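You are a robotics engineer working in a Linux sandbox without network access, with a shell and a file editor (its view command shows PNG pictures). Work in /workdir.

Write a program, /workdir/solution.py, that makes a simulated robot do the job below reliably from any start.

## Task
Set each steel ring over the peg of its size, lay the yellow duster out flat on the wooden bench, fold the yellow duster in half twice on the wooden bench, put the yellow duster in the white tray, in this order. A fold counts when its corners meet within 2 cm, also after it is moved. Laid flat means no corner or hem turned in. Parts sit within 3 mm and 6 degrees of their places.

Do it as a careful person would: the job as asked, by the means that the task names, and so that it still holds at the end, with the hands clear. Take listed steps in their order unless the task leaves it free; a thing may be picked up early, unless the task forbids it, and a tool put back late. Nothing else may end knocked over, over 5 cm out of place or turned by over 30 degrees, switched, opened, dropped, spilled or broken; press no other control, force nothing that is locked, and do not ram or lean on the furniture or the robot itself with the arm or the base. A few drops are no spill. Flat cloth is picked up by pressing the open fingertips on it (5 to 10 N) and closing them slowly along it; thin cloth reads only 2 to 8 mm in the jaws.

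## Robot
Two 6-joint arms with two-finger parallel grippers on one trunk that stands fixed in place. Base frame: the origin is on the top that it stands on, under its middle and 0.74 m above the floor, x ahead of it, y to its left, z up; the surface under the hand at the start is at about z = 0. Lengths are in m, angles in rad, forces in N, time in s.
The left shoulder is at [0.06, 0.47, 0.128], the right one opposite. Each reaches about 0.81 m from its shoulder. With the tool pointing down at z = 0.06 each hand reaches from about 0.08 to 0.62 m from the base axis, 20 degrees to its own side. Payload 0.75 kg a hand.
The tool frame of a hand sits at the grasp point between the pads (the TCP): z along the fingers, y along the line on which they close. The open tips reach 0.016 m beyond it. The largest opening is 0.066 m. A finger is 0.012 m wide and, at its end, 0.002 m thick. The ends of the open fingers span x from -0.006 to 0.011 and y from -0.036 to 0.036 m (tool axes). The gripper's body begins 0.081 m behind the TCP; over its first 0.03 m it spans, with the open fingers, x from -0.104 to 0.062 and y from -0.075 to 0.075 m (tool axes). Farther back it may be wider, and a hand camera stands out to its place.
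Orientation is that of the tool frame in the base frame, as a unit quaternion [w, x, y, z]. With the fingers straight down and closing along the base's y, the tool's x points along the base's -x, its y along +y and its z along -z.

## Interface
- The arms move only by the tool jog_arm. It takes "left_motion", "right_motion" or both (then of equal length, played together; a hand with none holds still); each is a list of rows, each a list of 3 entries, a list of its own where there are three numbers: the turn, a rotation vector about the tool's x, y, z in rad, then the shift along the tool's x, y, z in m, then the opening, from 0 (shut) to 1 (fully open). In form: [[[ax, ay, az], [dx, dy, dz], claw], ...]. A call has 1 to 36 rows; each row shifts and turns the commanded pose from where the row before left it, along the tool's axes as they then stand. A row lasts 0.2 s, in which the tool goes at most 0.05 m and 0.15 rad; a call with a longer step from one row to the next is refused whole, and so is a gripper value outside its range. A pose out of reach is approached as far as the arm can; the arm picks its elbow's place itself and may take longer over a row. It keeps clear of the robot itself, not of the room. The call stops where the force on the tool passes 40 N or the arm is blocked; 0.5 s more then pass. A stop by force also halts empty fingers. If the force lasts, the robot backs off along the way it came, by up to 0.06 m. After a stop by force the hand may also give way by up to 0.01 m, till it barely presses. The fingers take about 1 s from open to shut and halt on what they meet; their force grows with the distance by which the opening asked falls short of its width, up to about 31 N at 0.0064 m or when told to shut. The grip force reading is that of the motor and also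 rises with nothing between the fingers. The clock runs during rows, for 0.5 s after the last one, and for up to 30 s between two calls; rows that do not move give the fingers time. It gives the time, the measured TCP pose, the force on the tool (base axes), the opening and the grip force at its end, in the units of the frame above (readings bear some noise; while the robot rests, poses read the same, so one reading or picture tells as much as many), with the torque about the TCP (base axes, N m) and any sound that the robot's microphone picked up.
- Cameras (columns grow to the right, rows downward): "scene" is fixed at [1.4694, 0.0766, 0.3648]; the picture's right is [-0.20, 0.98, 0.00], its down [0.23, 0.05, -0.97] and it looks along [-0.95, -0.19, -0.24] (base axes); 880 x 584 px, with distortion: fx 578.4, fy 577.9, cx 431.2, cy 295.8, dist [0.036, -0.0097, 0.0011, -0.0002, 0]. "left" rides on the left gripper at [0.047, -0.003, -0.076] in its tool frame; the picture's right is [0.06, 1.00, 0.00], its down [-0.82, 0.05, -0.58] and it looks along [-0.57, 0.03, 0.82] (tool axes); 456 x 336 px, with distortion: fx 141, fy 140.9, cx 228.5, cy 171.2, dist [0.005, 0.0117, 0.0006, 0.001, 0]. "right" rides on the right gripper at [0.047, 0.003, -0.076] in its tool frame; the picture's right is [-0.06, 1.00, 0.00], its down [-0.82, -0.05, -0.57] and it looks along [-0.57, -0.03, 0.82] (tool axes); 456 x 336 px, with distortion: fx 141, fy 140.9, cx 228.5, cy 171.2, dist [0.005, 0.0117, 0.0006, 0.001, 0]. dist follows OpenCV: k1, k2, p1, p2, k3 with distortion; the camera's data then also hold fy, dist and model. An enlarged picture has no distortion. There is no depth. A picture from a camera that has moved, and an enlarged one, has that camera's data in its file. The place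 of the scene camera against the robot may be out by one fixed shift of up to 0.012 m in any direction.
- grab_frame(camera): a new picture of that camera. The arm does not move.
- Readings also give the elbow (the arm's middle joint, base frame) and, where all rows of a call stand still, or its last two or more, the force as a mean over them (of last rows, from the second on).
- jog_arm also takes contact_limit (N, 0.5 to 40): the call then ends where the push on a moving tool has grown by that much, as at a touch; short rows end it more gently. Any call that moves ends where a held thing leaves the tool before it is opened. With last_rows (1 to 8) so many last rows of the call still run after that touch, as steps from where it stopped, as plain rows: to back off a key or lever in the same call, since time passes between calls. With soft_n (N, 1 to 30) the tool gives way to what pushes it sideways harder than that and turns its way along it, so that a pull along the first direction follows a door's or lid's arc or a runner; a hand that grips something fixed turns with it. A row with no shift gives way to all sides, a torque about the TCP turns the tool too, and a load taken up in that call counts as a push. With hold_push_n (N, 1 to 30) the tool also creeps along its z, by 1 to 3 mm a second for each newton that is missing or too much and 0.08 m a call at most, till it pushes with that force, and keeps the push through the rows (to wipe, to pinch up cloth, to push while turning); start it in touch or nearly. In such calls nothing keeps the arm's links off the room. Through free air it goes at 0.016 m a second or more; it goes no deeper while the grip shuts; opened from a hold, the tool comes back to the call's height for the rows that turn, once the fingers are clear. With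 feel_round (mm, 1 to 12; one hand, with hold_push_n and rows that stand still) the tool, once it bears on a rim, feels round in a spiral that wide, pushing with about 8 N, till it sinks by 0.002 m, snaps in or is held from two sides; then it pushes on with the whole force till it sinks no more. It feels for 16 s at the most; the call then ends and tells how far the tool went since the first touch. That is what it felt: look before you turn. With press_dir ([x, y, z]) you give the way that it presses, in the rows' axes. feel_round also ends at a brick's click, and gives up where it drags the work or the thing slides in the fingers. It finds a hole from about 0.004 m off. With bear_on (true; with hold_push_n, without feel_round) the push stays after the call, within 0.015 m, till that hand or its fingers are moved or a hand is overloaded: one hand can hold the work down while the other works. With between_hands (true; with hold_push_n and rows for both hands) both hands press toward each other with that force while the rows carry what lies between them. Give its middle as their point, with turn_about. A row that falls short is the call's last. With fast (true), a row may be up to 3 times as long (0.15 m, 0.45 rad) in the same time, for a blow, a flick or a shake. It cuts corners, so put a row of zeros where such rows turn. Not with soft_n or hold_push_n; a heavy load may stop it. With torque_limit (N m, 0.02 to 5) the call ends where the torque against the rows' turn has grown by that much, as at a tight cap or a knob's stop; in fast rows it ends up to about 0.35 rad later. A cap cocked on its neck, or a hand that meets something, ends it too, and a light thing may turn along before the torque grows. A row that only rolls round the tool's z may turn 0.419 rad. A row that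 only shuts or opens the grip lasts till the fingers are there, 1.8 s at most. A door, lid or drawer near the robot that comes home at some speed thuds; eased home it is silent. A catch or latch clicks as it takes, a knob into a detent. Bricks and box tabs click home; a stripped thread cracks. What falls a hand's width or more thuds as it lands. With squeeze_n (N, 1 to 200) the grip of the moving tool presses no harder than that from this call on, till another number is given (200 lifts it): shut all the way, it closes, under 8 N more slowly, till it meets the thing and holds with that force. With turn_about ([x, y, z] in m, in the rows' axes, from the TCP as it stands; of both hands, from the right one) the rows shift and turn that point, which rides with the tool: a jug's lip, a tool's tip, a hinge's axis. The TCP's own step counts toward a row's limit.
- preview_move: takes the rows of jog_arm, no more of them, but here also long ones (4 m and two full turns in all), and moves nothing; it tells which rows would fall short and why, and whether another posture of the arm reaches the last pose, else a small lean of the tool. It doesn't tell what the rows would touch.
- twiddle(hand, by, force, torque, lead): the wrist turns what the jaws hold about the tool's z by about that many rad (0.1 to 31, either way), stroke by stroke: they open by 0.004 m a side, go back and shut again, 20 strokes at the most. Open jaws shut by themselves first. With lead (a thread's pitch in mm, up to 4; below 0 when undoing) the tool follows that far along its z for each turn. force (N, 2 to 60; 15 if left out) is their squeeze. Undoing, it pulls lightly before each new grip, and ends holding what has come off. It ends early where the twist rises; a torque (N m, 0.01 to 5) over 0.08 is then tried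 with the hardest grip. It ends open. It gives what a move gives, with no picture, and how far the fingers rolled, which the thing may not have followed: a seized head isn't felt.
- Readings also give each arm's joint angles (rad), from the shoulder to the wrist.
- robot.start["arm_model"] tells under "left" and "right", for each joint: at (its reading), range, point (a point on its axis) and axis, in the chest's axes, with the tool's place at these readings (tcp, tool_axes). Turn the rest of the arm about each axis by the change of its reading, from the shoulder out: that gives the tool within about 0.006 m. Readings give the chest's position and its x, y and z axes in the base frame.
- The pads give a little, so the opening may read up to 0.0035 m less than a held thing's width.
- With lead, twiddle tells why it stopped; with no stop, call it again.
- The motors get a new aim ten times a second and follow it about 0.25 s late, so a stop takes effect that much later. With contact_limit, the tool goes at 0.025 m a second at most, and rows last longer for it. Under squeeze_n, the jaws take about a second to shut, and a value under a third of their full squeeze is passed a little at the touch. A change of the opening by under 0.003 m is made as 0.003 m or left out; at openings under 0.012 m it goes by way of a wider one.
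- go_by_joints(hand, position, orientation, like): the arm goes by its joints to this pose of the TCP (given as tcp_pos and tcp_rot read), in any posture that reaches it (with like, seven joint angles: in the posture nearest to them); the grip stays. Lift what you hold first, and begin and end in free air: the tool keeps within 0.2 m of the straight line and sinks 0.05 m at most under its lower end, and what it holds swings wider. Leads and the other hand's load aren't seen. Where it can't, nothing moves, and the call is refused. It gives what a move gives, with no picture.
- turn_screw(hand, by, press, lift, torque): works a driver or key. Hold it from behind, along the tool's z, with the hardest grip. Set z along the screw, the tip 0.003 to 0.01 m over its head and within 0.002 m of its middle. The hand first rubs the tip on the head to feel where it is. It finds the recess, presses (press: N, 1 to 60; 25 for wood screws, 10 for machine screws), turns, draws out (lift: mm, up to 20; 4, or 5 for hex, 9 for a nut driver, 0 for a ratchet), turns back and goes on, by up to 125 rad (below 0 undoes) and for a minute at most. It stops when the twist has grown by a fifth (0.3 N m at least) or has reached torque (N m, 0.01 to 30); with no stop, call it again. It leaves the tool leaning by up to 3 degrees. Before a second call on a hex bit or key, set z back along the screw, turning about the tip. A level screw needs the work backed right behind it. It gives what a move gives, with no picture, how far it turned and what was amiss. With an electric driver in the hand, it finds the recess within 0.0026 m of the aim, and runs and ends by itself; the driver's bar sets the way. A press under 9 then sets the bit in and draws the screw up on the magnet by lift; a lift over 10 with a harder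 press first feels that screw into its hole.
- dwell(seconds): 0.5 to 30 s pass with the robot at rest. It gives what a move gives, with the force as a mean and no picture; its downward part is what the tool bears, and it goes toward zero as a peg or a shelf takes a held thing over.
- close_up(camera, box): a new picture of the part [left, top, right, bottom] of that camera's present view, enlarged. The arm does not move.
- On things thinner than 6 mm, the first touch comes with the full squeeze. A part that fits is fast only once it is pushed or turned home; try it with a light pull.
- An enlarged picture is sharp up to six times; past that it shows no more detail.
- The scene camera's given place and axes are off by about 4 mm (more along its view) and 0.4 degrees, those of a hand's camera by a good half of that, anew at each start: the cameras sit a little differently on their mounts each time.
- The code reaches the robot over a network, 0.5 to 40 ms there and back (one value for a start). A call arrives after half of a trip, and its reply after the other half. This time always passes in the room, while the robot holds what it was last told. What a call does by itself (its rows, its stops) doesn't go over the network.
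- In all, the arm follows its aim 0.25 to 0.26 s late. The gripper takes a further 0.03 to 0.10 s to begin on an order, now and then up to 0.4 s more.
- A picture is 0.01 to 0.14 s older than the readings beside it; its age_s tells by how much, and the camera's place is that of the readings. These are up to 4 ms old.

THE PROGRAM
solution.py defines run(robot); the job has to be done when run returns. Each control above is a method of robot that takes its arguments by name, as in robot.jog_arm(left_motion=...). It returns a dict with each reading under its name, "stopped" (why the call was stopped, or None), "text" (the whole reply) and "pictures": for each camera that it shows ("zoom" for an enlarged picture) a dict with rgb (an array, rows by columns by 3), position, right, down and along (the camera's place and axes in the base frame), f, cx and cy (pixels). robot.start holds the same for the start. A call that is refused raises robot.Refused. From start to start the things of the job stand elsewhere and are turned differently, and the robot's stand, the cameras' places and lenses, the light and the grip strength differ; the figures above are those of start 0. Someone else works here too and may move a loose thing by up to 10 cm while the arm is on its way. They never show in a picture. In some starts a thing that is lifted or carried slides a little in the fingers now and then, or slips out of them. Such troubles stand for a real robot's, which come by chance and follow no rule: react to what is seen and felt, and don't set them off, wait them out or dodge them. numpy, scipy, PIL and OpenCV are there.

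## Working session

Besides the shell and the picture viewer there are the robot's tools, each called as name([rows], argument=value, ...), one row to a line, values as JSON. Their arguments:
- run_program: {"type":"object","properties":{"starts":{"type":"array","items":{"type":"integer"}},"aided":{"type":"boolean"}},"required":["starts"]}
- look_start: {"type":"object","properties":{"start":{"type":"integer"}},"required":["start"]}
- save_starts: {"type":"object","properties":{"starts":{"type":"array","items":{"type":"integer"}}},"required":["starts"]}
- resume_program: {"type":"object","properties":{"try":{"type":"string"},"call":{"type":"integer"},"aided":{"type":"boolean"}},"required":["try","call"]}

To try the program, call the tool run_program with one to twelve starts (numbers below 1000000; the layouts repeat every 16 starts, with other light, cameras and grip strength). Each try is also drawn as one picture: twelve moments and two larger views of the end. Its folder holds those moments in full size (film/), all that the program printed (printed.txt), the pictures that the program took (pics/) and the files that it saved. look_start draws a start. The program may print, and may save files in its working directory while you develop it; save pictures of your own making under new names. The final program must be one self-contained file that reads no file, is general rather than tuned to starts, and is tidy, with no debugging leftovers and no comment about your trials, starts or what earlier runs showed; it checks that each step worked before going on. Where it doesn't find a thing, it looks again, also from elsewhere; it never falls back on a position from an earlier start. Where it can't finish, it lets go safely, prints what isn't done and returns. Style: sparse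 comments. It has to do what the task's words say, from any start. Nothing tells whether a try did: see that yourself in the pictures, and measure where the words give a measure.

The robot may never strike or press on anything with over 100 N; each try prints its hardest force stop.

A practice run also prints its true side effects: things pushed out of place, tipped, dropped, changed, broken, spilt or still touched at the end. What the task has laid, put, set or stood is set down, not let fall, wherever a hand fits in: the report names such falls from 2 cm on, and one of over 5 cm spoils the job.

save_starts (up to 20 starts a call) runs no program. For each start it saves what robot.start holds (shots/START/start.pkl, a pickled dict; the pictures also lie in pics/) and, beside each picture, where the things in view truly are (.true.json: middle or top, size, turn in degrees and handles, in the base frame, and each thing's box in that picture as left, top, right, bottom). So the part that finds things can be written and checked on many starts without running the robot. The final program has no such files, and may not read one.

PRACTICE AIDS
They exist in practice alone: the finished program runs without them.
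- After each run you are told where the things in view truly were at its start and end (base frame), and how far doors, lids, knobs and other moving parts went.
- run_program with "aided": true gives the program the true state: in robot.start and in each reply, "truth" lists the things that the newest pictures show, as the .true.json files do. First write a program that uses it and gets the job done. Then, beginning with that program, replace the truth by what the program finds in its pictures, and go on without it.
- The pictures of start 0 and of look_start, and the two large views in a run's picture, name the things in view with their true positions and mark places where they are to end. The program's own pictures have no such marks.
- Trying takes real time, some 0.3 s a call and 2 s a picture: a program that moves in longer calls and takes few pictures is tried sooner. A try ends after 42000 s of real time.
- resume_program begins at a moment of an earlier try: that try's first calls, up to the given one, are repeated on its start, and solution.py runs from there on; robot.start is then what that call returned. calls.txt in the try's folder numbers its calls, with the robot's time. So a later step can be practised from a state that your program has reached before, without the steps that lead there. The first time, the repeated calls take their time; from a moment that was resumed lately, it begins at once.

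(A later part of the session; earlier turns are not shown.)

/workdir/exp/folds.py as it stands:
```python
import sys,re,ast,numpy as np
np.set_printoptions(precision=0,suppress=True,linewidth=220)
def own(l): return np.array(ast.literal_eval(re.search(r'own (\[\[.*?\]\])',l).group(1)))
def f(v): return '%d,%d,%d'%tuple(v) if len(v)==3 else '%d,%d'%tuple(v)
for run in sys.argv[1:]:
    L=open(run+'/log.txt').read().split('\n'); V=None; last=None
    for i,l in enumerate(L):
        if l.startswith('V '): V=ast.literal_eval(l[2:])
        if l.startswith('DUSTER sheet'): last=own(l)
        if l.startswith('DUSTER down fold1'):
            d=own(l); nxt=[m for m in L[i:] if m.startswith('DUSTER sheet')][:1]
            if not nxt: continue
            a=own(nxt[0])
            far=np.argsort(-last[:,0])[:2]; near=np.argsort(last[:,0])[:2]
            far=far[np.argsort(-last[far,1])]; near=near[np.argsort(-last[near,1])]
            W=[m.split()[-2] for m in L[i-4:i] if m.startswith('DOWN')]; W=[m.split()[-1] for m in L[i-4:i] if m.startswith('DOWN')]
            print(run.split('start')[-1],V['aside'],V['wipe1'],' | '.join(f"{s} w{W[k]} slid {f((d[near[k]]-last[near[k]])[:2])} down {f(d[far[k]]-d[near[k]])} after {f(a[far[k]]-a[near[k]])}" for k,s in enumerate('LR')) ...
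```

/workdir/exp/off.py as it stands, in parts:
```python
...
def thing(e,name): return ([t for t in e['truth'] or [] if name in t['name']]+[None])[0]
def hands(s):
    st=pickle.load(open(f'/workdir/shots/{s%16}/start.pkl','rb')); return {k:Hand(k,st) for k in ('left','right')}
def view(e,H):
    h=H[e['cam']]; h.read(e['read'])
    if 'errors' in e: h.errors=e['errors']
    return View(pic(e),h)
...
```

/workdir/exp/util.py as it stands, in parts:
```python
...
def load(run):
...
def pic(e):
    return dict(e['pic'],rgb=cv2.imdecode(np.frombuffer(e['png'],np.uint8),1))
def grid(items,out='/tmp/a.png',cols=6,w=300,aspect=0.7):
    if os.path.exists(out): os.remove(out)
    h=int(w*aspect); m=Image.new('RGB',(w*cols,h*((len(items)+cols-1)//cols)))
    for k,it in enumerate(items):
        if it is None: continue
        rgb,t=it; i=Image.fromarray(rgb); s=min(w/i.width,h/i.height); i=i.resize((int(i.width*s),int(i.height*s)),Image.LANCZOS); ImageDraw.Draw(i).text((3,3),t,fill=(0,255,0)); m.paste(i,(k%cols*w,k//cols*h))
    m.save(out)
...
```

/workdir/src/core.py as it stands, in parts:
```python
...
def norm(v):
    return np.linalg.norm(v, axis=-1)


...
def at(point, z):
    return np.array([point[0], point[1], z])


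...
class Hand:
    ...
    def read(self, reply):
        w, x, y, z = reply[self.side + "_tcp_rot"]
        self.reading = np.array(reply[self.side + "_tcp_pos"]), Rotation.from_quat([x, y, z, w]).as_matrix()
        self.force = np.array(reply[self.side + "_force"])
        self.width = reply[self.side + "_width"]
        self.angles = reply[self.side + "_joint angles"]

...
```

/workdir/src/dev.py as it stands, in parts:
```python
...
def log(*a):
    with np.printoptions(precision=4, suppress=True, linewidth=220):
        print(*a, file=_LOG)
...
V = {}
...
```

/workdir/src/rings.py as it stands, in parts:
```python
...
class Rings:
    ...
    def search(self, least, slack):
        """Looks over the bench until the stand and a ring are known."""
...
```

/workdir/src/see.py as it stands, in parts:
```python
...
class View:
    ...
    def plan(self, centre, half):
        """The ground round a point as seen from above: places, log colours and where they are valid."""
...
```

```bash
cd /workdir; cat > exp/modes.py <<'E'
import re,sys,numpy as np,collections
R=collections.defaultdict(list)
for d in sys.argv[1:]:
    L=open(d+'/log.txt').read().split('\n'); out=d[-2:]+' '
    for i,l in enumerate(L):
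        if l.startswith('DUSTER'): last=np.array(eval(re.search(r'own (\[\[.*?\]\])',l)[1]))
        if l.startswith('PINCH pair') and 'OK' in l and 'corners from' in L[i+1]:
            c=np.array(eval(L[i+1].split('tips')[1])); k=np.linalg.norm(c,axis=1).argmin()
            out+=f" {l.split()[2][0]}{k}z{last[k,2]}:{c[k,2]}"; R[k%2,last[k,2]>2].append(c[k,2])
    print(out)
for k in sorted(R): print(k,sorted(R[k]))
E
python3 exp/modes.py runs/025_start* | sed 's/np.int64//g;s/[()]//g'
```

```text
80  l3z13:24 r0z1:-1 r1z3:3 l2z1:2
81  l2z11:-28 r1z1:-37 l2z1:-12 r1z1:-40 l2z1:-24 r1z1:-41 l2z1:-12 r1z1:-39 l2z1:-16 r1z1:-42
82  l0z1:1 r1z1:-3 l3z1:1 r2z3:1 l3z11:14 r2z3:22 l3z10:13 r2z7:14 l3z8:11 r2z5:12 l0z1:0 r1z1:1 l3z3:22 r2z1:16 l3z7:10 r2z6:22
83  l2z3:11 r3z7:18 l1z1:-2 r0z1:0 l2z2:10 r3z5:5 l2z1:-3 r3z9:11 l2z2:-2 r3z7:8
84  l2z1:15 r3z3:16 l1z4:14 r0z1:19 l2z1:16 r3z1:20 l1z1:1 r0z1:15 l2z2:18 r3z1:1 l1z1:2 r0z1:14 l2z1:16 r3z1:1 l1z1:1 r0z1:14
85  l2z12:21 r1z1:7 l0z4:-36 r2z1:-32 l1z4:-7 r2z18:2 l0z1:0 r3z12:22 l1z1:1 r2z1:2 l1z15:25 r2z9:23
86  l2z4:2 r1z1:1 l3z1:20 r0z7:22 l3z1:-8 r0z1:1 l3z1:8 r0z5:21 l3z7:11 r0z11:22 l2z1:2 r1z1:2 l2z12:23 r1z14:9 l3z7:22 r0z1:11
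87  l3z1:0 r2z2:13 l3z9:8 r2z1:15 l3z7:9 r2z1:12
88  l2z9:21 r1z1:0 l3z1:3 r0z12:15 l2z1:2 r3z1:7 l2z3:23 r3z7:4 l2z12:23 r3z11:7 l1z1:2 r0z1:0
89 
90  l2z1:-4 r3z1:1
93  l2z1:15 r1z1:1
0, np.False_ [-32, -24, -16, -12, -12, -4, -3, -2, -1, 0, 0, 0, 0, 1, 1, 2, 2, 2, 2, 10, 11, 12, 13, 14, 14, 15, 15, 15, 15, 16, 16, 16, 18, 19]
0, np.True_ [-36, -28, 1, 2, 2, 11, 12, 14, 15, 21, 21, 21, 22, 22, 22, 22, 23, 23, 23, 23]
1, np.False_ [-42, -41, -40, -39, -37, -8, -3, -2, 0, 0, 1, 1, 1, 1, 1, 1, 1, 1, 1, 1, 2, 2, 2, 3, 7, 7, 8, 20, 20]
1, np.True_ [-7, 3, 4, 5, 7, 8, 8, 9, 9, 10, 11, 11, 11, 13, 14, 14, 16, 18, 22, 22, 22, 24, 25]
```

```bash
cd /workdir; sed -i "s/V\['aside'\],V\['wipe1'\]/V.get('release')/" exp/folds.py; python3 exp/folds.py runs/022_start* runs/016_start* 2>&1| cut -c1-260 | head -50; python3 exp/lays.py runs/025_start* | head -70 | cut -c1-200
```

```text
48 (0.012, 0, 0.012) L w1.7 slid 12,4 down 21,-16,28 after -10,2,7 | R w1.7 slid -2,6 down 14,13,1 after 11,7,-5
48 (0.012, 0, 0.012) L w1.7 slid 3,4 down 13,-22,19 after -3,-9,2 | R w1.7 slid 4,2 down 20,18,22 after -10,0,3
51 (0.02, 0.5, 0.016) L w1.7 slid -6,-1 down 25,-14,28 after -10,-27,13 | R w1.6 slid 6,3 down 5,12,22 after -24,-8,1
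54 (0.02, 0, 0.008) L w1.7 slid 14,2 down 23,-25,18 after -21,-4,13 | R w1.7 slid -8,7 down 17,29,9 after 17,14,10
54 (0.02, 0, 0.008) L w2.2 slid -4,4 down 25,-23,29 after 7,2,10 | R w1.3 slid 16,6 down 13,30,10 after -17,6,-4
56 (0.012, 0, 0.012) L w1.9 slid 8,1 down 19,-21,12 after 8,-13,14 | R w1.9 slid 4,-4 down 24,15,24 after 1,-6,4
56 (0.02, 0.5, 0.016) L w2.2 slid 0,0 down 7,-29,23 after 0,-19,11 | R w1.3 slid 6,2 down -12,18,25 after -36,-11,1
57 (0.02, 0.5, 0.016) L w1.4 slid 4,4 down 18,-19,35 after 5,-16,10 | R w1.4 slid 3,3 down 21,13,12 after 5,13,10
57 (0.02, 0.5, 0.016) L w1.8 slid 16,-2 down 3,-18,39 after 48,-17,10 | R w1.8 slid -13,3 down 18,29,-2 after 26,28,8
57 (0.02, 0.5, 0.016) L w1.4 slid -6,7 down 25,-21,37 after -13,-17,11 | R w1.8 slid 10,5 down 21,8,2 after 11,5,4
59 (0.02, 0, 0.008) L w1.3 slid 10,-2 down 22,-23,23 after -13,0,8 | R w1.8 slid -14,1 down 16,33,13 after 9,13,16
59 (0.02, 0, 0.008) L w1.8 slid 2,4 down 19,-30,34 after -5,-12,8 | R w1.6 slid 2,3 down 23,16,38 after -1,-3,11
60 (0.012, 0, 0.012) L w2.2 slid -1,0 down 17,-20,23 after -8,-19,9 | R w2.2 slid 1,0 down 21,9,13 after -15,7,17
61 (0.02, 0.5, 0.016) L w1.9 slid 3,0 down 11,-22,31 after 2,-15,12 | R w1.5 slid 4,-1 down 18,5,41 after 1,-5,0
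62 (0.028, 0, 0.016) L w1.5 slid 2,2 down 24,-30,19 after -1,-18,8 | R w1.5 slid 3,2 down 33,20,48 after -9,-4,5
62 (0.028, 0, 0.016) L w1.8 slid 8,7 down 28,-14,18 after -6,15,5 | R w1.5 slid -1,1 down 24,30,21 after 3,20,15
39 wipe L w1.4 slid -5,-3 down 10,-17,27 after -3,-5,2 | R w1.2 slid 20,-2 down 17,11,18 after -8,1,9
42 lean L w1.9 slid 1,6 down 5,-23,18 after -6,-17,15 | R w1.6 slid 8,7 down 4,24,7 after -22,0,-2Traceback (most recent call last):
  File "/workdir/exp/lays.py", line 16, in <module>
    print(run.split('start')[-1],l.split()[2],V['release'],'hands',round((tips[0]-tips[1])*1000),'w',w,'adj',abs(top[0]-top[1])%2,'down z',d[top,2],'open',nxt.split()[3],'near',round(np.linalg.norm(a[top[0]]-a[top[1]])),'z',a[top,2],'far z',np.delete(a,top,0)[:,2],'far',round(np.linalg.norm(np.diff(np.delete(a,top,0),axis=0))))
                                              ~^^^^^^^^^^^
KeyError: 'release'
```

```bash
cd /workdir; cat > exp/folds2.py <<'E'
import sys,re,ast,numpy as np
def own(l): return np.array(ast.literal_eval(re.search(r'own (\[\[.*?\]\])',l).group(1)))
def f(v): return '%3d,%3d,%3d'%tuple(v)
for run in sys.argv[1:]:
    L=open(run+'/log.txt').read().split('\n'); V={}; last=None
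    for i,l in enumerate(L):
        if l.startswith('V '): V=ast.literal_eval(l[2:])
        if l.startswith('DUSTER sheet'): last=own(l)
        if l.startswith('DUSTER down fold2'):
            d=own(l); nxt=[m for m in L[i:] if m.startswith('DUSTER sheet')][:1]
            if not nxt: continue
            a=own(nxt[0]); k=np.argsort(-np.linalg.norm(a-last,axis=1)); m,s=k[:2],k[2:]
            m=m[np.argsort(-last[m,2])]; s=s[np.argsort(-last[s,2])]
            P=[x for x in L[:i] if x.startswith('PINCH fold2')][-1].split()
            print(run.split('start')[-1],{q:V[q] for q in V if q in('aside','second','aside2','open2')},'w',P[-2],'moving',f(last[m[0]]-last[m[1]]),'->',f(d[m[0]]-d[m[1]]),'->',f(a[m[0]]-a[m[1]]),'| static',f(last[s[0]]-last[s[1]]),'->',f(a[s[0]]-a[s[1]]),'slid',f(a[s].mean(0)-last[s].mean(0)),'| gap',f(a[m].mean(0)-a[s].mean(0)))
E
python3 exp/folds2.py runs/016_start* runs/022_start* runs/023_start* | sed "s/'//g"; sed -n '/def second_fold/,/def in_tray/p' src/cloth_v3.py
```

```text
39 {aside: 0.07} w 3.4 moving  -8,  1,  9 -> -11,  5,  5 ->  -4,  9,-16 | static  -3, -5,  2 ->  -3, -5,  1 slid   1, -2,  0 | gap   2, 12,  8
42 {aside: 0.04} w 1.9 moving  22,  0,  2 ->   9,-10,-11 ->  10,-33, 21 | static  -6,-17, 15 -> -12,-18,  3 slid  -2,  2, -6 | gap -12, 11,  9
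48 {aside: 0.07, second: 0.042} w 0.9 moving -10,  2,  7 -> -12,-141,  1 ->  -9,-144,  0 | static -11, -7,  5 -> -11, -6,  6 slid  -5,-15,  0 | gap  15,137,  0
48 {aside: 0.07, second: 0.042} w 2.9 moving  -3, -9,  2 -> -15, -3, -1 -> -10, -4, -1 | static -10,  0,  3 -> -10,  2,  1 slid  -2, -1, -4 | gap   1,  9,  8
51 {aside: 0.07, second: 0.042} w 2.0 moving -10,-27, 13 -> -42,-26, 17 -> -29,-37, 16 | static -24, -8,  1 -> -24,-10,  2 slid   0, -5,  0 | gap  21, 58, 12
54 {aside: 0.07, second: 0.042} w 1.9 moving -21, -4, 13 ->  35,-106, 36 ->  -6,-172,  5 | static  17, 14, 10 ->  17, 14,  6 slid  -1,  1, -2 | gap  11, 76,  0
54 {aside: 0.07, second: 0.042} w 2.3 moving   7,  2, 10 ->  -5,-12, -5 ->  11,-14,-11 | static  17, -6,  4 ->  15, -5,  7 slid  -1,  4, -2 | gap -12, -8,  3
56 {aside: 0.07, second: 0.048} w 2.9 moving   8,-13, 14 ->   5,-12, 27 ->   7, -5,-15 | static   1, -6,  4 ->   2, -7,  0 slid  -2,  2, -3 | gap   3,  4,  5
56 {aside: 0.07, second: 0.042} w 2.6 moving   0,-19, 11 ->   3, -7, -5 ->   5,-11, -6 | static -36,-11,  1 -> -38,-10,  6 slid  -2,  1, -3 | gap  -8, 15,  0
57 {aside: 0.07, second: 0.048} w 9.7 moving   5,-16, 10 ->  85,-91, 23 ->  86,-98, 11 | static   5, 13, 10 ->   1,  8,  6 slid   0,  6, -3 | gap  19,110, -3
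57 {aside: 0.07, second: 0.048} w 1.8 moving  48,-17, 10 ->  57,-135, 47 ->  55,-161,  5 | static  26, 28,  8 ->  12, 23,  6 slid  -8, -7, -1 | gap  33, 56,-17
57 {aside: 0.07, second: 0.048} w 1.8 moving -13,-17, 11 ->  40,  9,-35 ->  53, 13, -3 | static  11,  5,  4 ->  11,  3,  4 slid  -1,  1, -1 | gap  39, 14, -2
59 {aside: 0.07, second: 0.048} w 1.8 moving -13,  0,  8 -> -11,-200, 21 -> -22,-221,  0 | static   9, 13, 16 ->  -1,  7, 12 slid  -6, -4, -6 | gap  29, 86, -6
59 {aside: 0.07, second: 0.048} w 2.9 moving  -5,-12,  8 ->  -7, -5, 19 ->  -6, -6,-13 | static  -1, -3, 11 ->   0, -3,  8 slid   0,  2, -1 | gap  -1, 17, 16
60 {aside: 0.07, second: 0.042} w 2.2 moving  -8,-19,  9 ->   7,-14,-23 ->   8, -6,-16 | static -15,  7, 17 -> -25,  7, 12 slid  -4,  3, -2 | gap   8, 13, 11
61 {aside: 0.07, second: 0.042} w 2.2 moving   2,-15, 12 -> -17, 17,-12 ->   8, 21,  2 | static   1, -5,  0 ->   0, -4,  0 slid   0,  3,  0 | gap   4, 31, 13
62 {aside: 0.07, second: 0.042} w 1.5 moving  -1,-18,  8 ->  31,-113,  7 ->  21,-112,  5 | static  -9, -4,  5 ->  -9, -5,  3 slid   0, -1, -1 | gap  -9,101,  0
62 {aside: 0.07, second: 0.042} w 1.8 moving  -6, 15,  5 ->  29,-32,  0 ->  27,-32,  1 | static   3, 20, 15 ->   1, 20, 12 slid  -1, -3, -1 | gap  34, 28, -3
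64 {aside: 0.04, second: 0.046, aside2: 0.068} w 2.3 moving  -7, -3,  4 ->  -9,  1,  0 -> -10,  9, -5 | static -15,  1,  3 -> -22,  3, -3 slid -21, -1, -3 | gap  20,  2,  8
64 {aside: 0.052, second: 0.04, aside2: 0.068} w 2.2 moving  -6,  9,  0 ->  24, 40, 32 ->  16,  0, 38 | static   5,-12,  6 ->   3, -4,  0 slid   0, -3,  2 | gap  22,  4, 22
67 {aside: 0.052, second: 0.046, aside2: 0.068} w 0.0 moving -29,-22,  4 -> -26,-25,  0 ->  44,-120, 14 | static   0,  4,  8 ->   4, 10, 14 slid   2,  3,  3 | gap -11,105,  3
67 {aside: 0.052, second: 0.046, aside2: 0.068} w 2.1 moving -29,-22,  4 ->  61,-120, 46 ->  44,-120, 14 | static   0,  4,  8 ->   4, 10, 14 slid   2,  3,  3 | gap -11,105,  3
67 {aside: 0.052, second: 0.046, aside2: 0.068} w 3.2 moving  -1,-16,  6 ->   2,-20, 16 ->   0, -1,-14 | static  -3,  6,  2 ->  -4,  6,  0 slid  -3,  0, -1 | gap   7,  1,  8
69 {aside: 0.04, second: 0.04, aside2: 0.068} w 2.3 moving -10,-15,  7 ->  12,-34, -7 ->   8,-41,  2 | static -21, 36,  0 -> -21, 38,-10 slid   3, 11, -2 | gap  21,-21, 11
69 {aside: 0.052, second: 0.046, aside2: 0.068} w 4.6 moving   9,-20,  1 ->  10, -3,  2 ->  10,  1,  1 | static  37, -7,  6 ->  40,-10, -6 slid   2, -2, -4 | gap -14,  3,  7
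70 {aside: 0.052, second: 0.04, aside2: 0.068} w 0.0 moving -25,-35,  0 -> -23,-35,  2 ->  -3,-50,-10 | static -46, -6, 10 -> -43,  3, 12 slid  -2, -8, -1 | gap -13, 45,  2
70 {aside: 0.052, second: 0.04, aside2: 0.068} w 3.1 moving -25,-35,  0 ->  -9,-38, -5 ->  -3,-50,-10 | static -46, -6, 10 -> -43,  3, 12 slid  -2, -8, -1 | gap -13, 45,  2
70 {aside: 0.052, second: 0.04, aside2: 0.068} w 3.1 moving  -1,-11, 19 -> -15,-21, 21 -> -13,-26,-21 | static  -2,-12,  0 ->  -4, -9,  0 slid   1,  3, -2 | gap  -2,  0, 16
72 {aside: 0.04, second: 0.04, aside2: 0.068} w 8.3 moving -33,  3,  5 -> -39, 87,-70 -> -52, 69,-64 | static   1, 12, 11 ->  -1, 10,  6 slid  -2,  5, -2 | gap  35,129, 29
72 {aside: 0.04, second: 0.04, aside2: 0.068} w 4.3 moving   0, -2,  2 ->   4,  3,  7 ->   1,-14, -9 | static -19, 12, 26 -> -32, 12,  4 slid  -8,  3,-11 | gap -15,  4, 11
73 {aside: 0.052, second: 0.04, aside2: 0.068} w 0.0 moving -26,-23,  1 -> -22,-24,  1 ->  52,-163, 40 | static  -1,  3,  1 ->  -1,  3,  1 slid  -1, -1, -1 | gap   2, 94, 21
73 {aside: 0.052, second: 0.04, aside2: 0.068} w 2.1 moving -26,-23,  1 ->  49,-150, 35 ->  52,-163, 40 | static  -1,  3,  1 ->  -1,  3,  1 slid  -1, -1, -1 | gap   2, 94, 21
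73 {aside: 0.052, second: 0.04, aside2: 0.068} w 2.7 moving  -9,-22, 12 ->  16,-41,-14 -> -13,-66, -2 | static  -9,-16,  6 ->  -7,-15,  9 slid   0,  5, -2 | gap  48, 17,  3
74 {aside: 0.04, second: 0.04, aside2: 0.068} w 2.6 moving  -5, -2,  0 ->  -8,  0, -1 ->  -1,-39,-14 | static  32, 32, 17 ->  28, 26,  8 slid  -5,  1, -7 | gap  15,-24, 14
75 {aside: 0.052, second: 0.04, aside2: 0.068} w 4.6 moving  10,-14, 12 ->   1,-11, 21 ->   3, -6,-17 | static -14,  7, 17 -> -13,  6,  6 slid  -1,  2, -5 | gap  -4,  9, 11
75 {aside: 0.04, second: 0.04, aside2: 0.068} w 3.4 moving   6, -8, 15 ->  -2, -8, 20 ->   0, -7,-17 | static   7, -1, 17 ->   1, -3,  5 slid  -5,  4, -6 | gap   5,  5, 11
76 {aside: 0.04, second: 0.046, aside2: 0.068} w 2.8 moving   7,-29,  1 -> -14,-25, 10 ->   7, 15, -6 | static  -1, 32,  6 ->  -3, 32,  4 slid  -2,  0, -1 | gap   8,-20,  3
77 {aside: 0.04, second: 0.046, aside2: 0.068} w 8.9 moving -24,-11,  3 -> -27,-52, -1 -> -27,-27,-23 | static   8, -5,  9 ->   2, -6,  2 slid  -3,  2, -3 | gap  21,  7, 10
78 {aside: 0.052, second: 0.046, aside2: 0.068} w 2.1 moving  24, 23,  0 ->  25, 37, -8 ->  16, 18,  5 | static  16, 18,  9 ->  17, 18,  5 slid  -1,  9,  2 | gap  35, -7, 20
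79 {aside: 0.052, second: 0.046, aside2: 0.068} w 3.0 moving  29,-12,  8 ->  14,-35, 19 ->  19, -3,-13 | static  40,  1, 10 ->  44, -2, -1 slid   1,  0, -7 | gap  -4,  0, 10
79 {aside: 0.04, second: 0.04, aside2: 0.068} w 2.0 moving  19,-26, 34 -> -10,-37, 50 ->  49,  5,-41 | static  18, 19, 17 ->  19, 14,  1 slid  -1,  5, -9 | gap  32, 26, 22
79 {aside: 0.04, second: 0.04, aside2: 0.068} w 2.2 moving  19,-26, 34 ->  47,-16,-32 ->  49,  5,-41 | static  18, 19, 17 ->  19, 14,  1 slid  -1,  5, -9 | gap  32, 26, 22
    def second_fold(self, corners):
        hand = self.body.left
        DEV['step'] = 'fold2'  # dev
        self.fold({hand: corners[3]}, {hand: corners[0]}, {hand: unit(corners[2].tip - corners[3].tip)}, V['second'], V['aside2'])
        self.spot = np.average([corner.tip for corner in corners], 0, [3, 3, 1, 1])

    def fold(self, corners, targets, forward, opening, aside):
        """Takes the hem beside {hand: corner} over to that beside {hand: target}, which it keeps in sight."""
        layers = 2 ** self.folds
        self.take(corners, forward, opening, layers, aside)
        starts = {hand: (hand.tips, hand.aim[3]) for hand in corners}
        ends = {hand: target.beside(forward[hand], aside) for hand, target in targets.items()}

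        def arc(share, z):
            poses = {}
            for hand, (start, yaw) in starts.items():
                point = start + (ends[hand].tip + self.depth[hand] * ends[hand].inward - start) * share
                poses[hand] = tips_at(hand, at(point, z), yaw + wrap(across(hand, ends[hand], forward[hand]) - yaw) * share, forward[hand][2])
            return poses

        for legs, reach in ((((0.2, 0.112), (0.43, 0.135), (0.64, 0.115)), 0.04), (((0.82, 0.075), (0.92, 0.052)), 0.012)):
            self.follow([arc(*leg) for leg in legs], speed=0.14, hold=1)
            for hand, target in targets.items():
                DEV['tag'] = f"mid {DEV['step']}"  # dev
                with suppress(Trouble):
                    view = self.body.picture(hand, (target.tip + ends[hand].tip) / 2, 1.8)
                    sheet = Sheet(view, ends[hand].tip, 0.12, 0.0015 * layers)
                    seen = sheet.near(target.tip, reach)
                    dev_tip(hand, target, seen)  # dev
                    if seen and seen.flaw < 6 and seen.inward @ target.inward > 0.8:
                        targets[hand] = Corner(seen.tip, target.edges)
                        ends[hand] = sheet.beside(targets[hand], forward[hand], aside)
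                        log('   end', (ends[hand].tip - targets[hand].beside(forward[hand], aside).tip) * 1000, np.degrees(heading(ends[hand].inward)).round())  # dev
        self.set_down(ends, forward, 0.002 * layers, V['wipe1'] if layers == 1 else V['wipe2'])
        self.folds, self.smoothed = self.folds + 1, 0

    def in_tray(self, points, margin):
```

```bash
cd /workdir; python3 exp/util.py 6 304 'down fold|state[12]' runs/022_start48 runs/022_start56  runs/022_start59 runs/016_start39; python3 -c "
from PIL import Image; print(Image.open('/tmp/a.png').size)"
```

```text
(1824, 1484)
```

View /tmp/a.png

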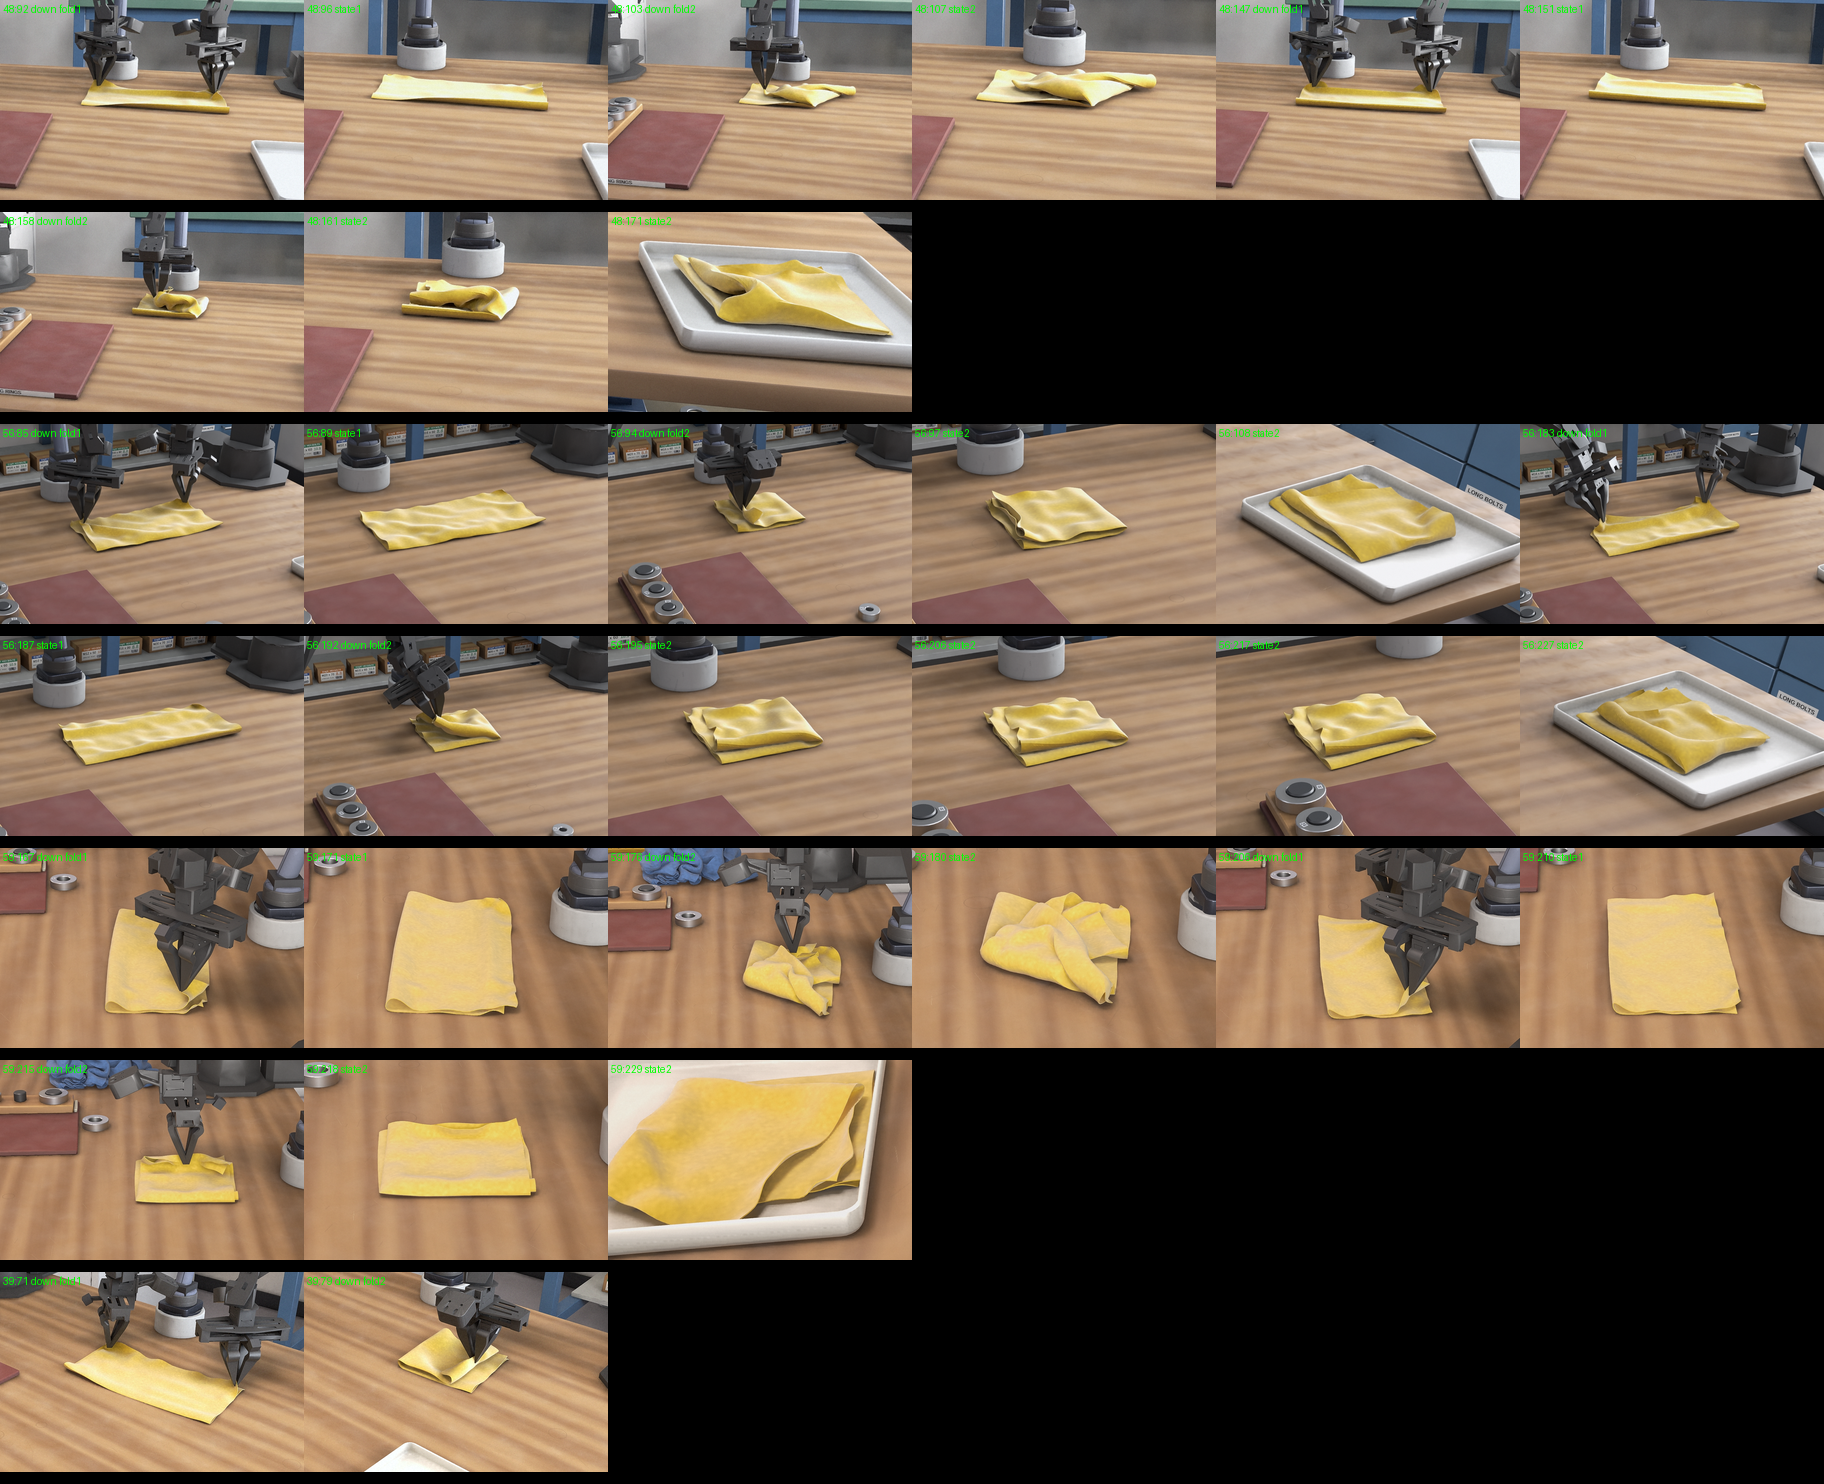

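```bash
cd /workdir; python3 - <<'E'
exec(open('/workdir/exp/off.py').read())
for e in load('025_start85'):
    if e['tag'] in('state0','state1','state2') and e['n']<140: print(e['tag'],thing(e,'yellow duster'))
E
ls runs/025_start85; tail -20 runs/025_start85/printed.txt; which gcc cc clang tcc; python3 -c "import numba" ; python3 -c "import mujoco"
```

```text
state0 {'name': 'yellow duster', 'centre': [0.288, 0.091, 0.002], 'corners': [[0.133, -0.039, 0.008], [0.421, -0.05, 0.001], [0.436, 0.234, 0.012], [0.159, 0.226, 0.001]], 'top_z': 0.019, 'own_corners': [[0.133, -0.039, 0.008], [0.421, -0.05, 0.001], [0.436, 0.234, 0.012], [0.157, 0.214, 0.009]], 'lies_open': 0.93}
state0 {'name': 'yellow duster', 'centre': [0.289, 0.092, 0.002], 'corners': [[0.134, -0.036, 0.006], [0.421, -0.05, 0.001], [0.436, 0.234, 0.012], [0.16, 0.226, 0.001]], 'top_z': 0.013, 'own_corners': [[0.134, -0.036, 0.006], [0.421, -0.05, 0.001], [0.436, 0.234, 0.012], [0.153, 0.217, 0.011]], 'lies_open': 0.93}
state0 {'name': 'yellow duster', 'centre': [0.276, 0.072, 0.001], 'corners': [[0.133, -0.052, 0.008], [0.413, -0.082, 0.012], [0.428, 0.199, 0.001], [0.146, 0.229, 0.013]], 'top_z': 0.013, 'own_corners': [[0.413, -0.082, 0.012], [0.133, -0.052, 0.008], [0.146, 0.229, 0.013], [0.428, 0.199, 0.001]], 'lies_open': 0.97}
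state0 {'name': 'yellow duster', 'centre': [0.276, 0.072, 0.001], 'corners': [[0.126, -0.056, 0.004], [0.414, -0.081, 0.012], [0.428, 0.199, 0.001], [0.145, 0.228, 0.013]], 'top_z': 0.013, 'own_corners': [[0.414, -0.081, 0.012], [0.126, -0.056, 0.004], [0.145, 0.228, 0.013], [0.428, 0.199, 0.001]], 'lies_open': 0.97}
state1 {'name': 'yellow duster', 'centre': [0.285, 0.04, 0.002], 'corners': [[0.212, 0.188, 0.01], [0.208, -0.108, 0.003], [0.353, -0.108, 0.013], [0.352, 0.186, 0.001]], 'top_z': 0.013, 'own_corners': [[0.353, -0.108, 0.013], [0.35, -0.1, 0.005], [0.352, 0.186, 0.001], [0.353, 0.175, 0.001]], 'lies_open': 0.5}
state2 {'name': 'yellow duster', 'centre': [0.26, 0.054, 0.005], 'corners': [[0.188, -0.022, 0.004], [0.335, -0.019, 0.01], [0.338, 0.12, 0.009], [0.197, 0.13, 0.02]], 'top_z': 0.026, 'own_corners': [[0.335, -0.019, 0.01], [0.314, -0.03, 0.008], [0.309, -0.022, 0.001], [0.303, 0.007, 0.002]], 'lies_open': 0.28}
state2 {'name': 'yellow duster', 'centre': [0.579, 0.35, 0.008], 'corners': [[0.494, 0.302, 0.015], [0.652, 0.277, 0.005], [0.656, 0.412, 0.005], [0.527, 0.44, 0.005]], 'top_z': 0.028, 'own_corners': [[0.525, 0.269, 0.017], [0.497, 0.303, 0.024], [0.494, 0.302, 0.015], [0.516, 0.304, 0.012]], 'lies_open': 0.27}
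calls.txt
film
film.png
log.pkl
log.txt
moves.pkl
pics
printed.txt
solution.pywhich: no gcc in (/usr/local/sbin:/usr/local/bin:/usr/sbin:/usr/bin:/sbin:/bin)
which: no cc in (/usr/local/sbin:/usr/local/bin:/usr/sbin:/usr/bin:/sbin:/bin)
which: no clang in (/usr/local/sbin:/usr/local/bin:/usr/sbin:/usr/bin:/sbin:/bin)
which: no tcc in (/usr/local/sbin:/usr/local/bin:/usr/sbin:/usr/bin:/sbin:/bin)
Traceback (most recent call last):
  File "<string>", line 1, in <module>
    import numba
ModuleNotFoundError: No module named 'numba'
```

```bash
cd /workdir; cat > exp/irons.py <<'E'
import sys,re,ast,numpy as np
def own(l): return np.array(ast.literal_eval(re.search(r'own (\[\[.*?\]\])',l).group(1)))
R={0:[],1:[]}; W={}
for run in sys.argv[1:]:
    L=open(run+'/log.txt').read().split('\n'); V={}; last=None
    for i,l in enumerate(L):
        if l.startswith('V '): V=ast.literal_eval(l[2:])
        if l.startswith('DUSTER sheet'): last=own(l)
        nxt=[m for m in L[i+1:i+400] if m.startswith('DUSTER sheet')][:1] if l.startswith(('IRON','DUSTER down pair','DUSTER down apex')) else []
        if not nxt: continue
        a=own(nxt[0]).astype(float)
        if l.startswith('IRON'):
            p=np.array(re.search(r'\[(.*?)\]',l)[1].split(),float); k=np.linalg.norm(last[:,:2]-p,axis=1).argmin()
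            R[k%2].append(f"{last[k,2]}>{a[k,2]:.0f}({np.linalg.norm((a[k]-a[k-2])[:2])-np.linalg.norm((last[k]-last[k-2])[:2]):+.0f}={np.linalg.norm((a[k]-a[k-2])[:2]):.0f})")
        elif 'down0' in V and float(nxt[0].split()[3])>0.9:
            d=own(l)
            for k in np.argsort(d[:,0])[:2]: W.setdefault((V['down0'],k%2),[]).append((int(d[k,2]),int(a[k,2])))
            for k in np.argsort(d[:,0])[2:]: W.setdefault(('far',k%2),[]).append(int(a[k,2]))
for k in R: print(k,' '.join(R[k]))
for k in sorted(W): print(k[0],int(k[1]),str(sorted(W[k])).replace(' ',''))
E
python3 exp/irons.py runs/025_start*
```

```text
0 13>9(+2=412) 8>6(-3=405) 9>5(+1=406) 13>11(+2=403) 17>10(+4=406) 1>1(-6=400) 13>15(-8=404)
1 13>13(+13=394) 1>10(+8=392) 7>7(+4=392) 5>1(-6=384) 6>3(+5=383) 7>11(+8=395) 9>7(+4=382) 1>1(-3=376) 4>1(-3=376) 9>15(+18=380) 9>5(+18=380) 10>7(+5=400) 15>4(+9=406) 18>11(+16=408) 18>11(+12=405) 11>12(+11=388) 9>11(+5=378) 8>4(+8=395) 24>16(+16=394) 15>15(+11=393) 1>1(+3=376) 3>6(+4=376) 5>1(-3=370) 7>5(+8=373) 8>9(+8=392) 8>8(+7=397) 6>7(+5=396) 1>1(+0=359) 1>1(+1=383) 10>10(+6=370) 13>13(-1=382) 8>8(+6=391)
far 0 [1,1,1,1,1,1,1,1,1,1,1,1,1,1,1,1,1,1,1,1,1,1,1,1,1,1,1,1,1,1,1,1,1,1,1,1,1,1,2,2,2,2,3,3,3,3,7,7,8,9,9,9,11,11,12,12,13]
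far 1 [1,1,1,1,1,1,1,1,1,1,1,1,1,1,1,1,1,1,1,1,1,1,1,1,1,1,1,1,1,1,1,1,1,1,1,1,1,1,1,1,1,1,1,3,3,3,5,6,7,7,8,8,8,9,12,12,14]
topple 0 [(17,9),(17,13),(19,3),(21,12),(29,13),(30,1),(30,1),(30,1),(30,5),(31,1),(31,18),(32,1),(32,1),(32,1),(32,2),(32,6),(32,6),(33,3),(35,3),(35,4),(36,1),(37,1),(38,6),(39,9),(42,1)]
topple 1 [(15,17),(17,10),(17,11),(17,15),(18,8),(18,11),(18,18),(19,11),(20,11),(20,18),(21,18),(22,11),(24,13),(25,10),(26,13),(27,5),(29,6),(29,7),(29,8),(31,10),(33,1),(34,1),(35,15),(36,3),(41,7)]
wipe 0 [(7,18),(9,3),(9,5),(9,13),(9,13),(10,5),(10,10),(10,11),(11,4),(11,10),(11,13),(16,5),(18,9),(21,1),(21,8),(21,10),(21,17),(21,18),(22,1),(24,1),(24,13),(25,1),(27,6),(27,13),(28,13),(29,1),(29,9),(29,10),(29,15),(29,16),(29,20),(30,12)]
wipe 1 [(1,1),(4,24),(7,12),(7,14),(7,15),(9,8),(9,8),(9,10),(10,7),(10,9),(10,9),(11,9),(11,9),(11,11),(11,13),(14,11),(15,3),(15,9),(15,12),(17,8),(17,11),(18,4),(19,5),(19,7),(21,9),(23,11),(26,3),(29,1),(29,1),(31,6),(33,1),(35,16)]
```

```bash
cd /workdir; python3 - <<'E'
exec(open('/workdir/exp/off.py').read())
items=[]
for r in ('025_start86','025_start83','025_start88','023_start77','025_start90'):
    L=load(r); n=0
    for i,e in enumerate(L):
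        if e['tag']=='over0' and i+5<len(L) and L[i+1]['tag'].startswith('zoom0'):
            c=np.array(thing(e,'yellow duster')['own_corners']); d=norm((c[:2]-c[2:])[:,:2])*1000
            if d[1]<385 and n<2:
                n+=1; v=view(e,hands(int(r.split('start')[1]))); pl,logs,valid=v.plan(at(c.mean(0),0),0.18)
                im=np.clip(np.exp(logs)-6,0,255).astype(np.uint8)[::-1,::-1].copy()
                g=im.mean(2); 
                items.append((im,f"{r[-2:]} d{d.round()} z{(c[:,2]*1000).round()} {thing(e,'yellow duster')['lies_open']}"))
                for k in range(1,6): items.append((pic(L[i+k])['rgb'],L[i+k]['tag']))
grid(items[:48],cols=6,w=304,aspect=0.75)
E
```

```text
(no output)
```

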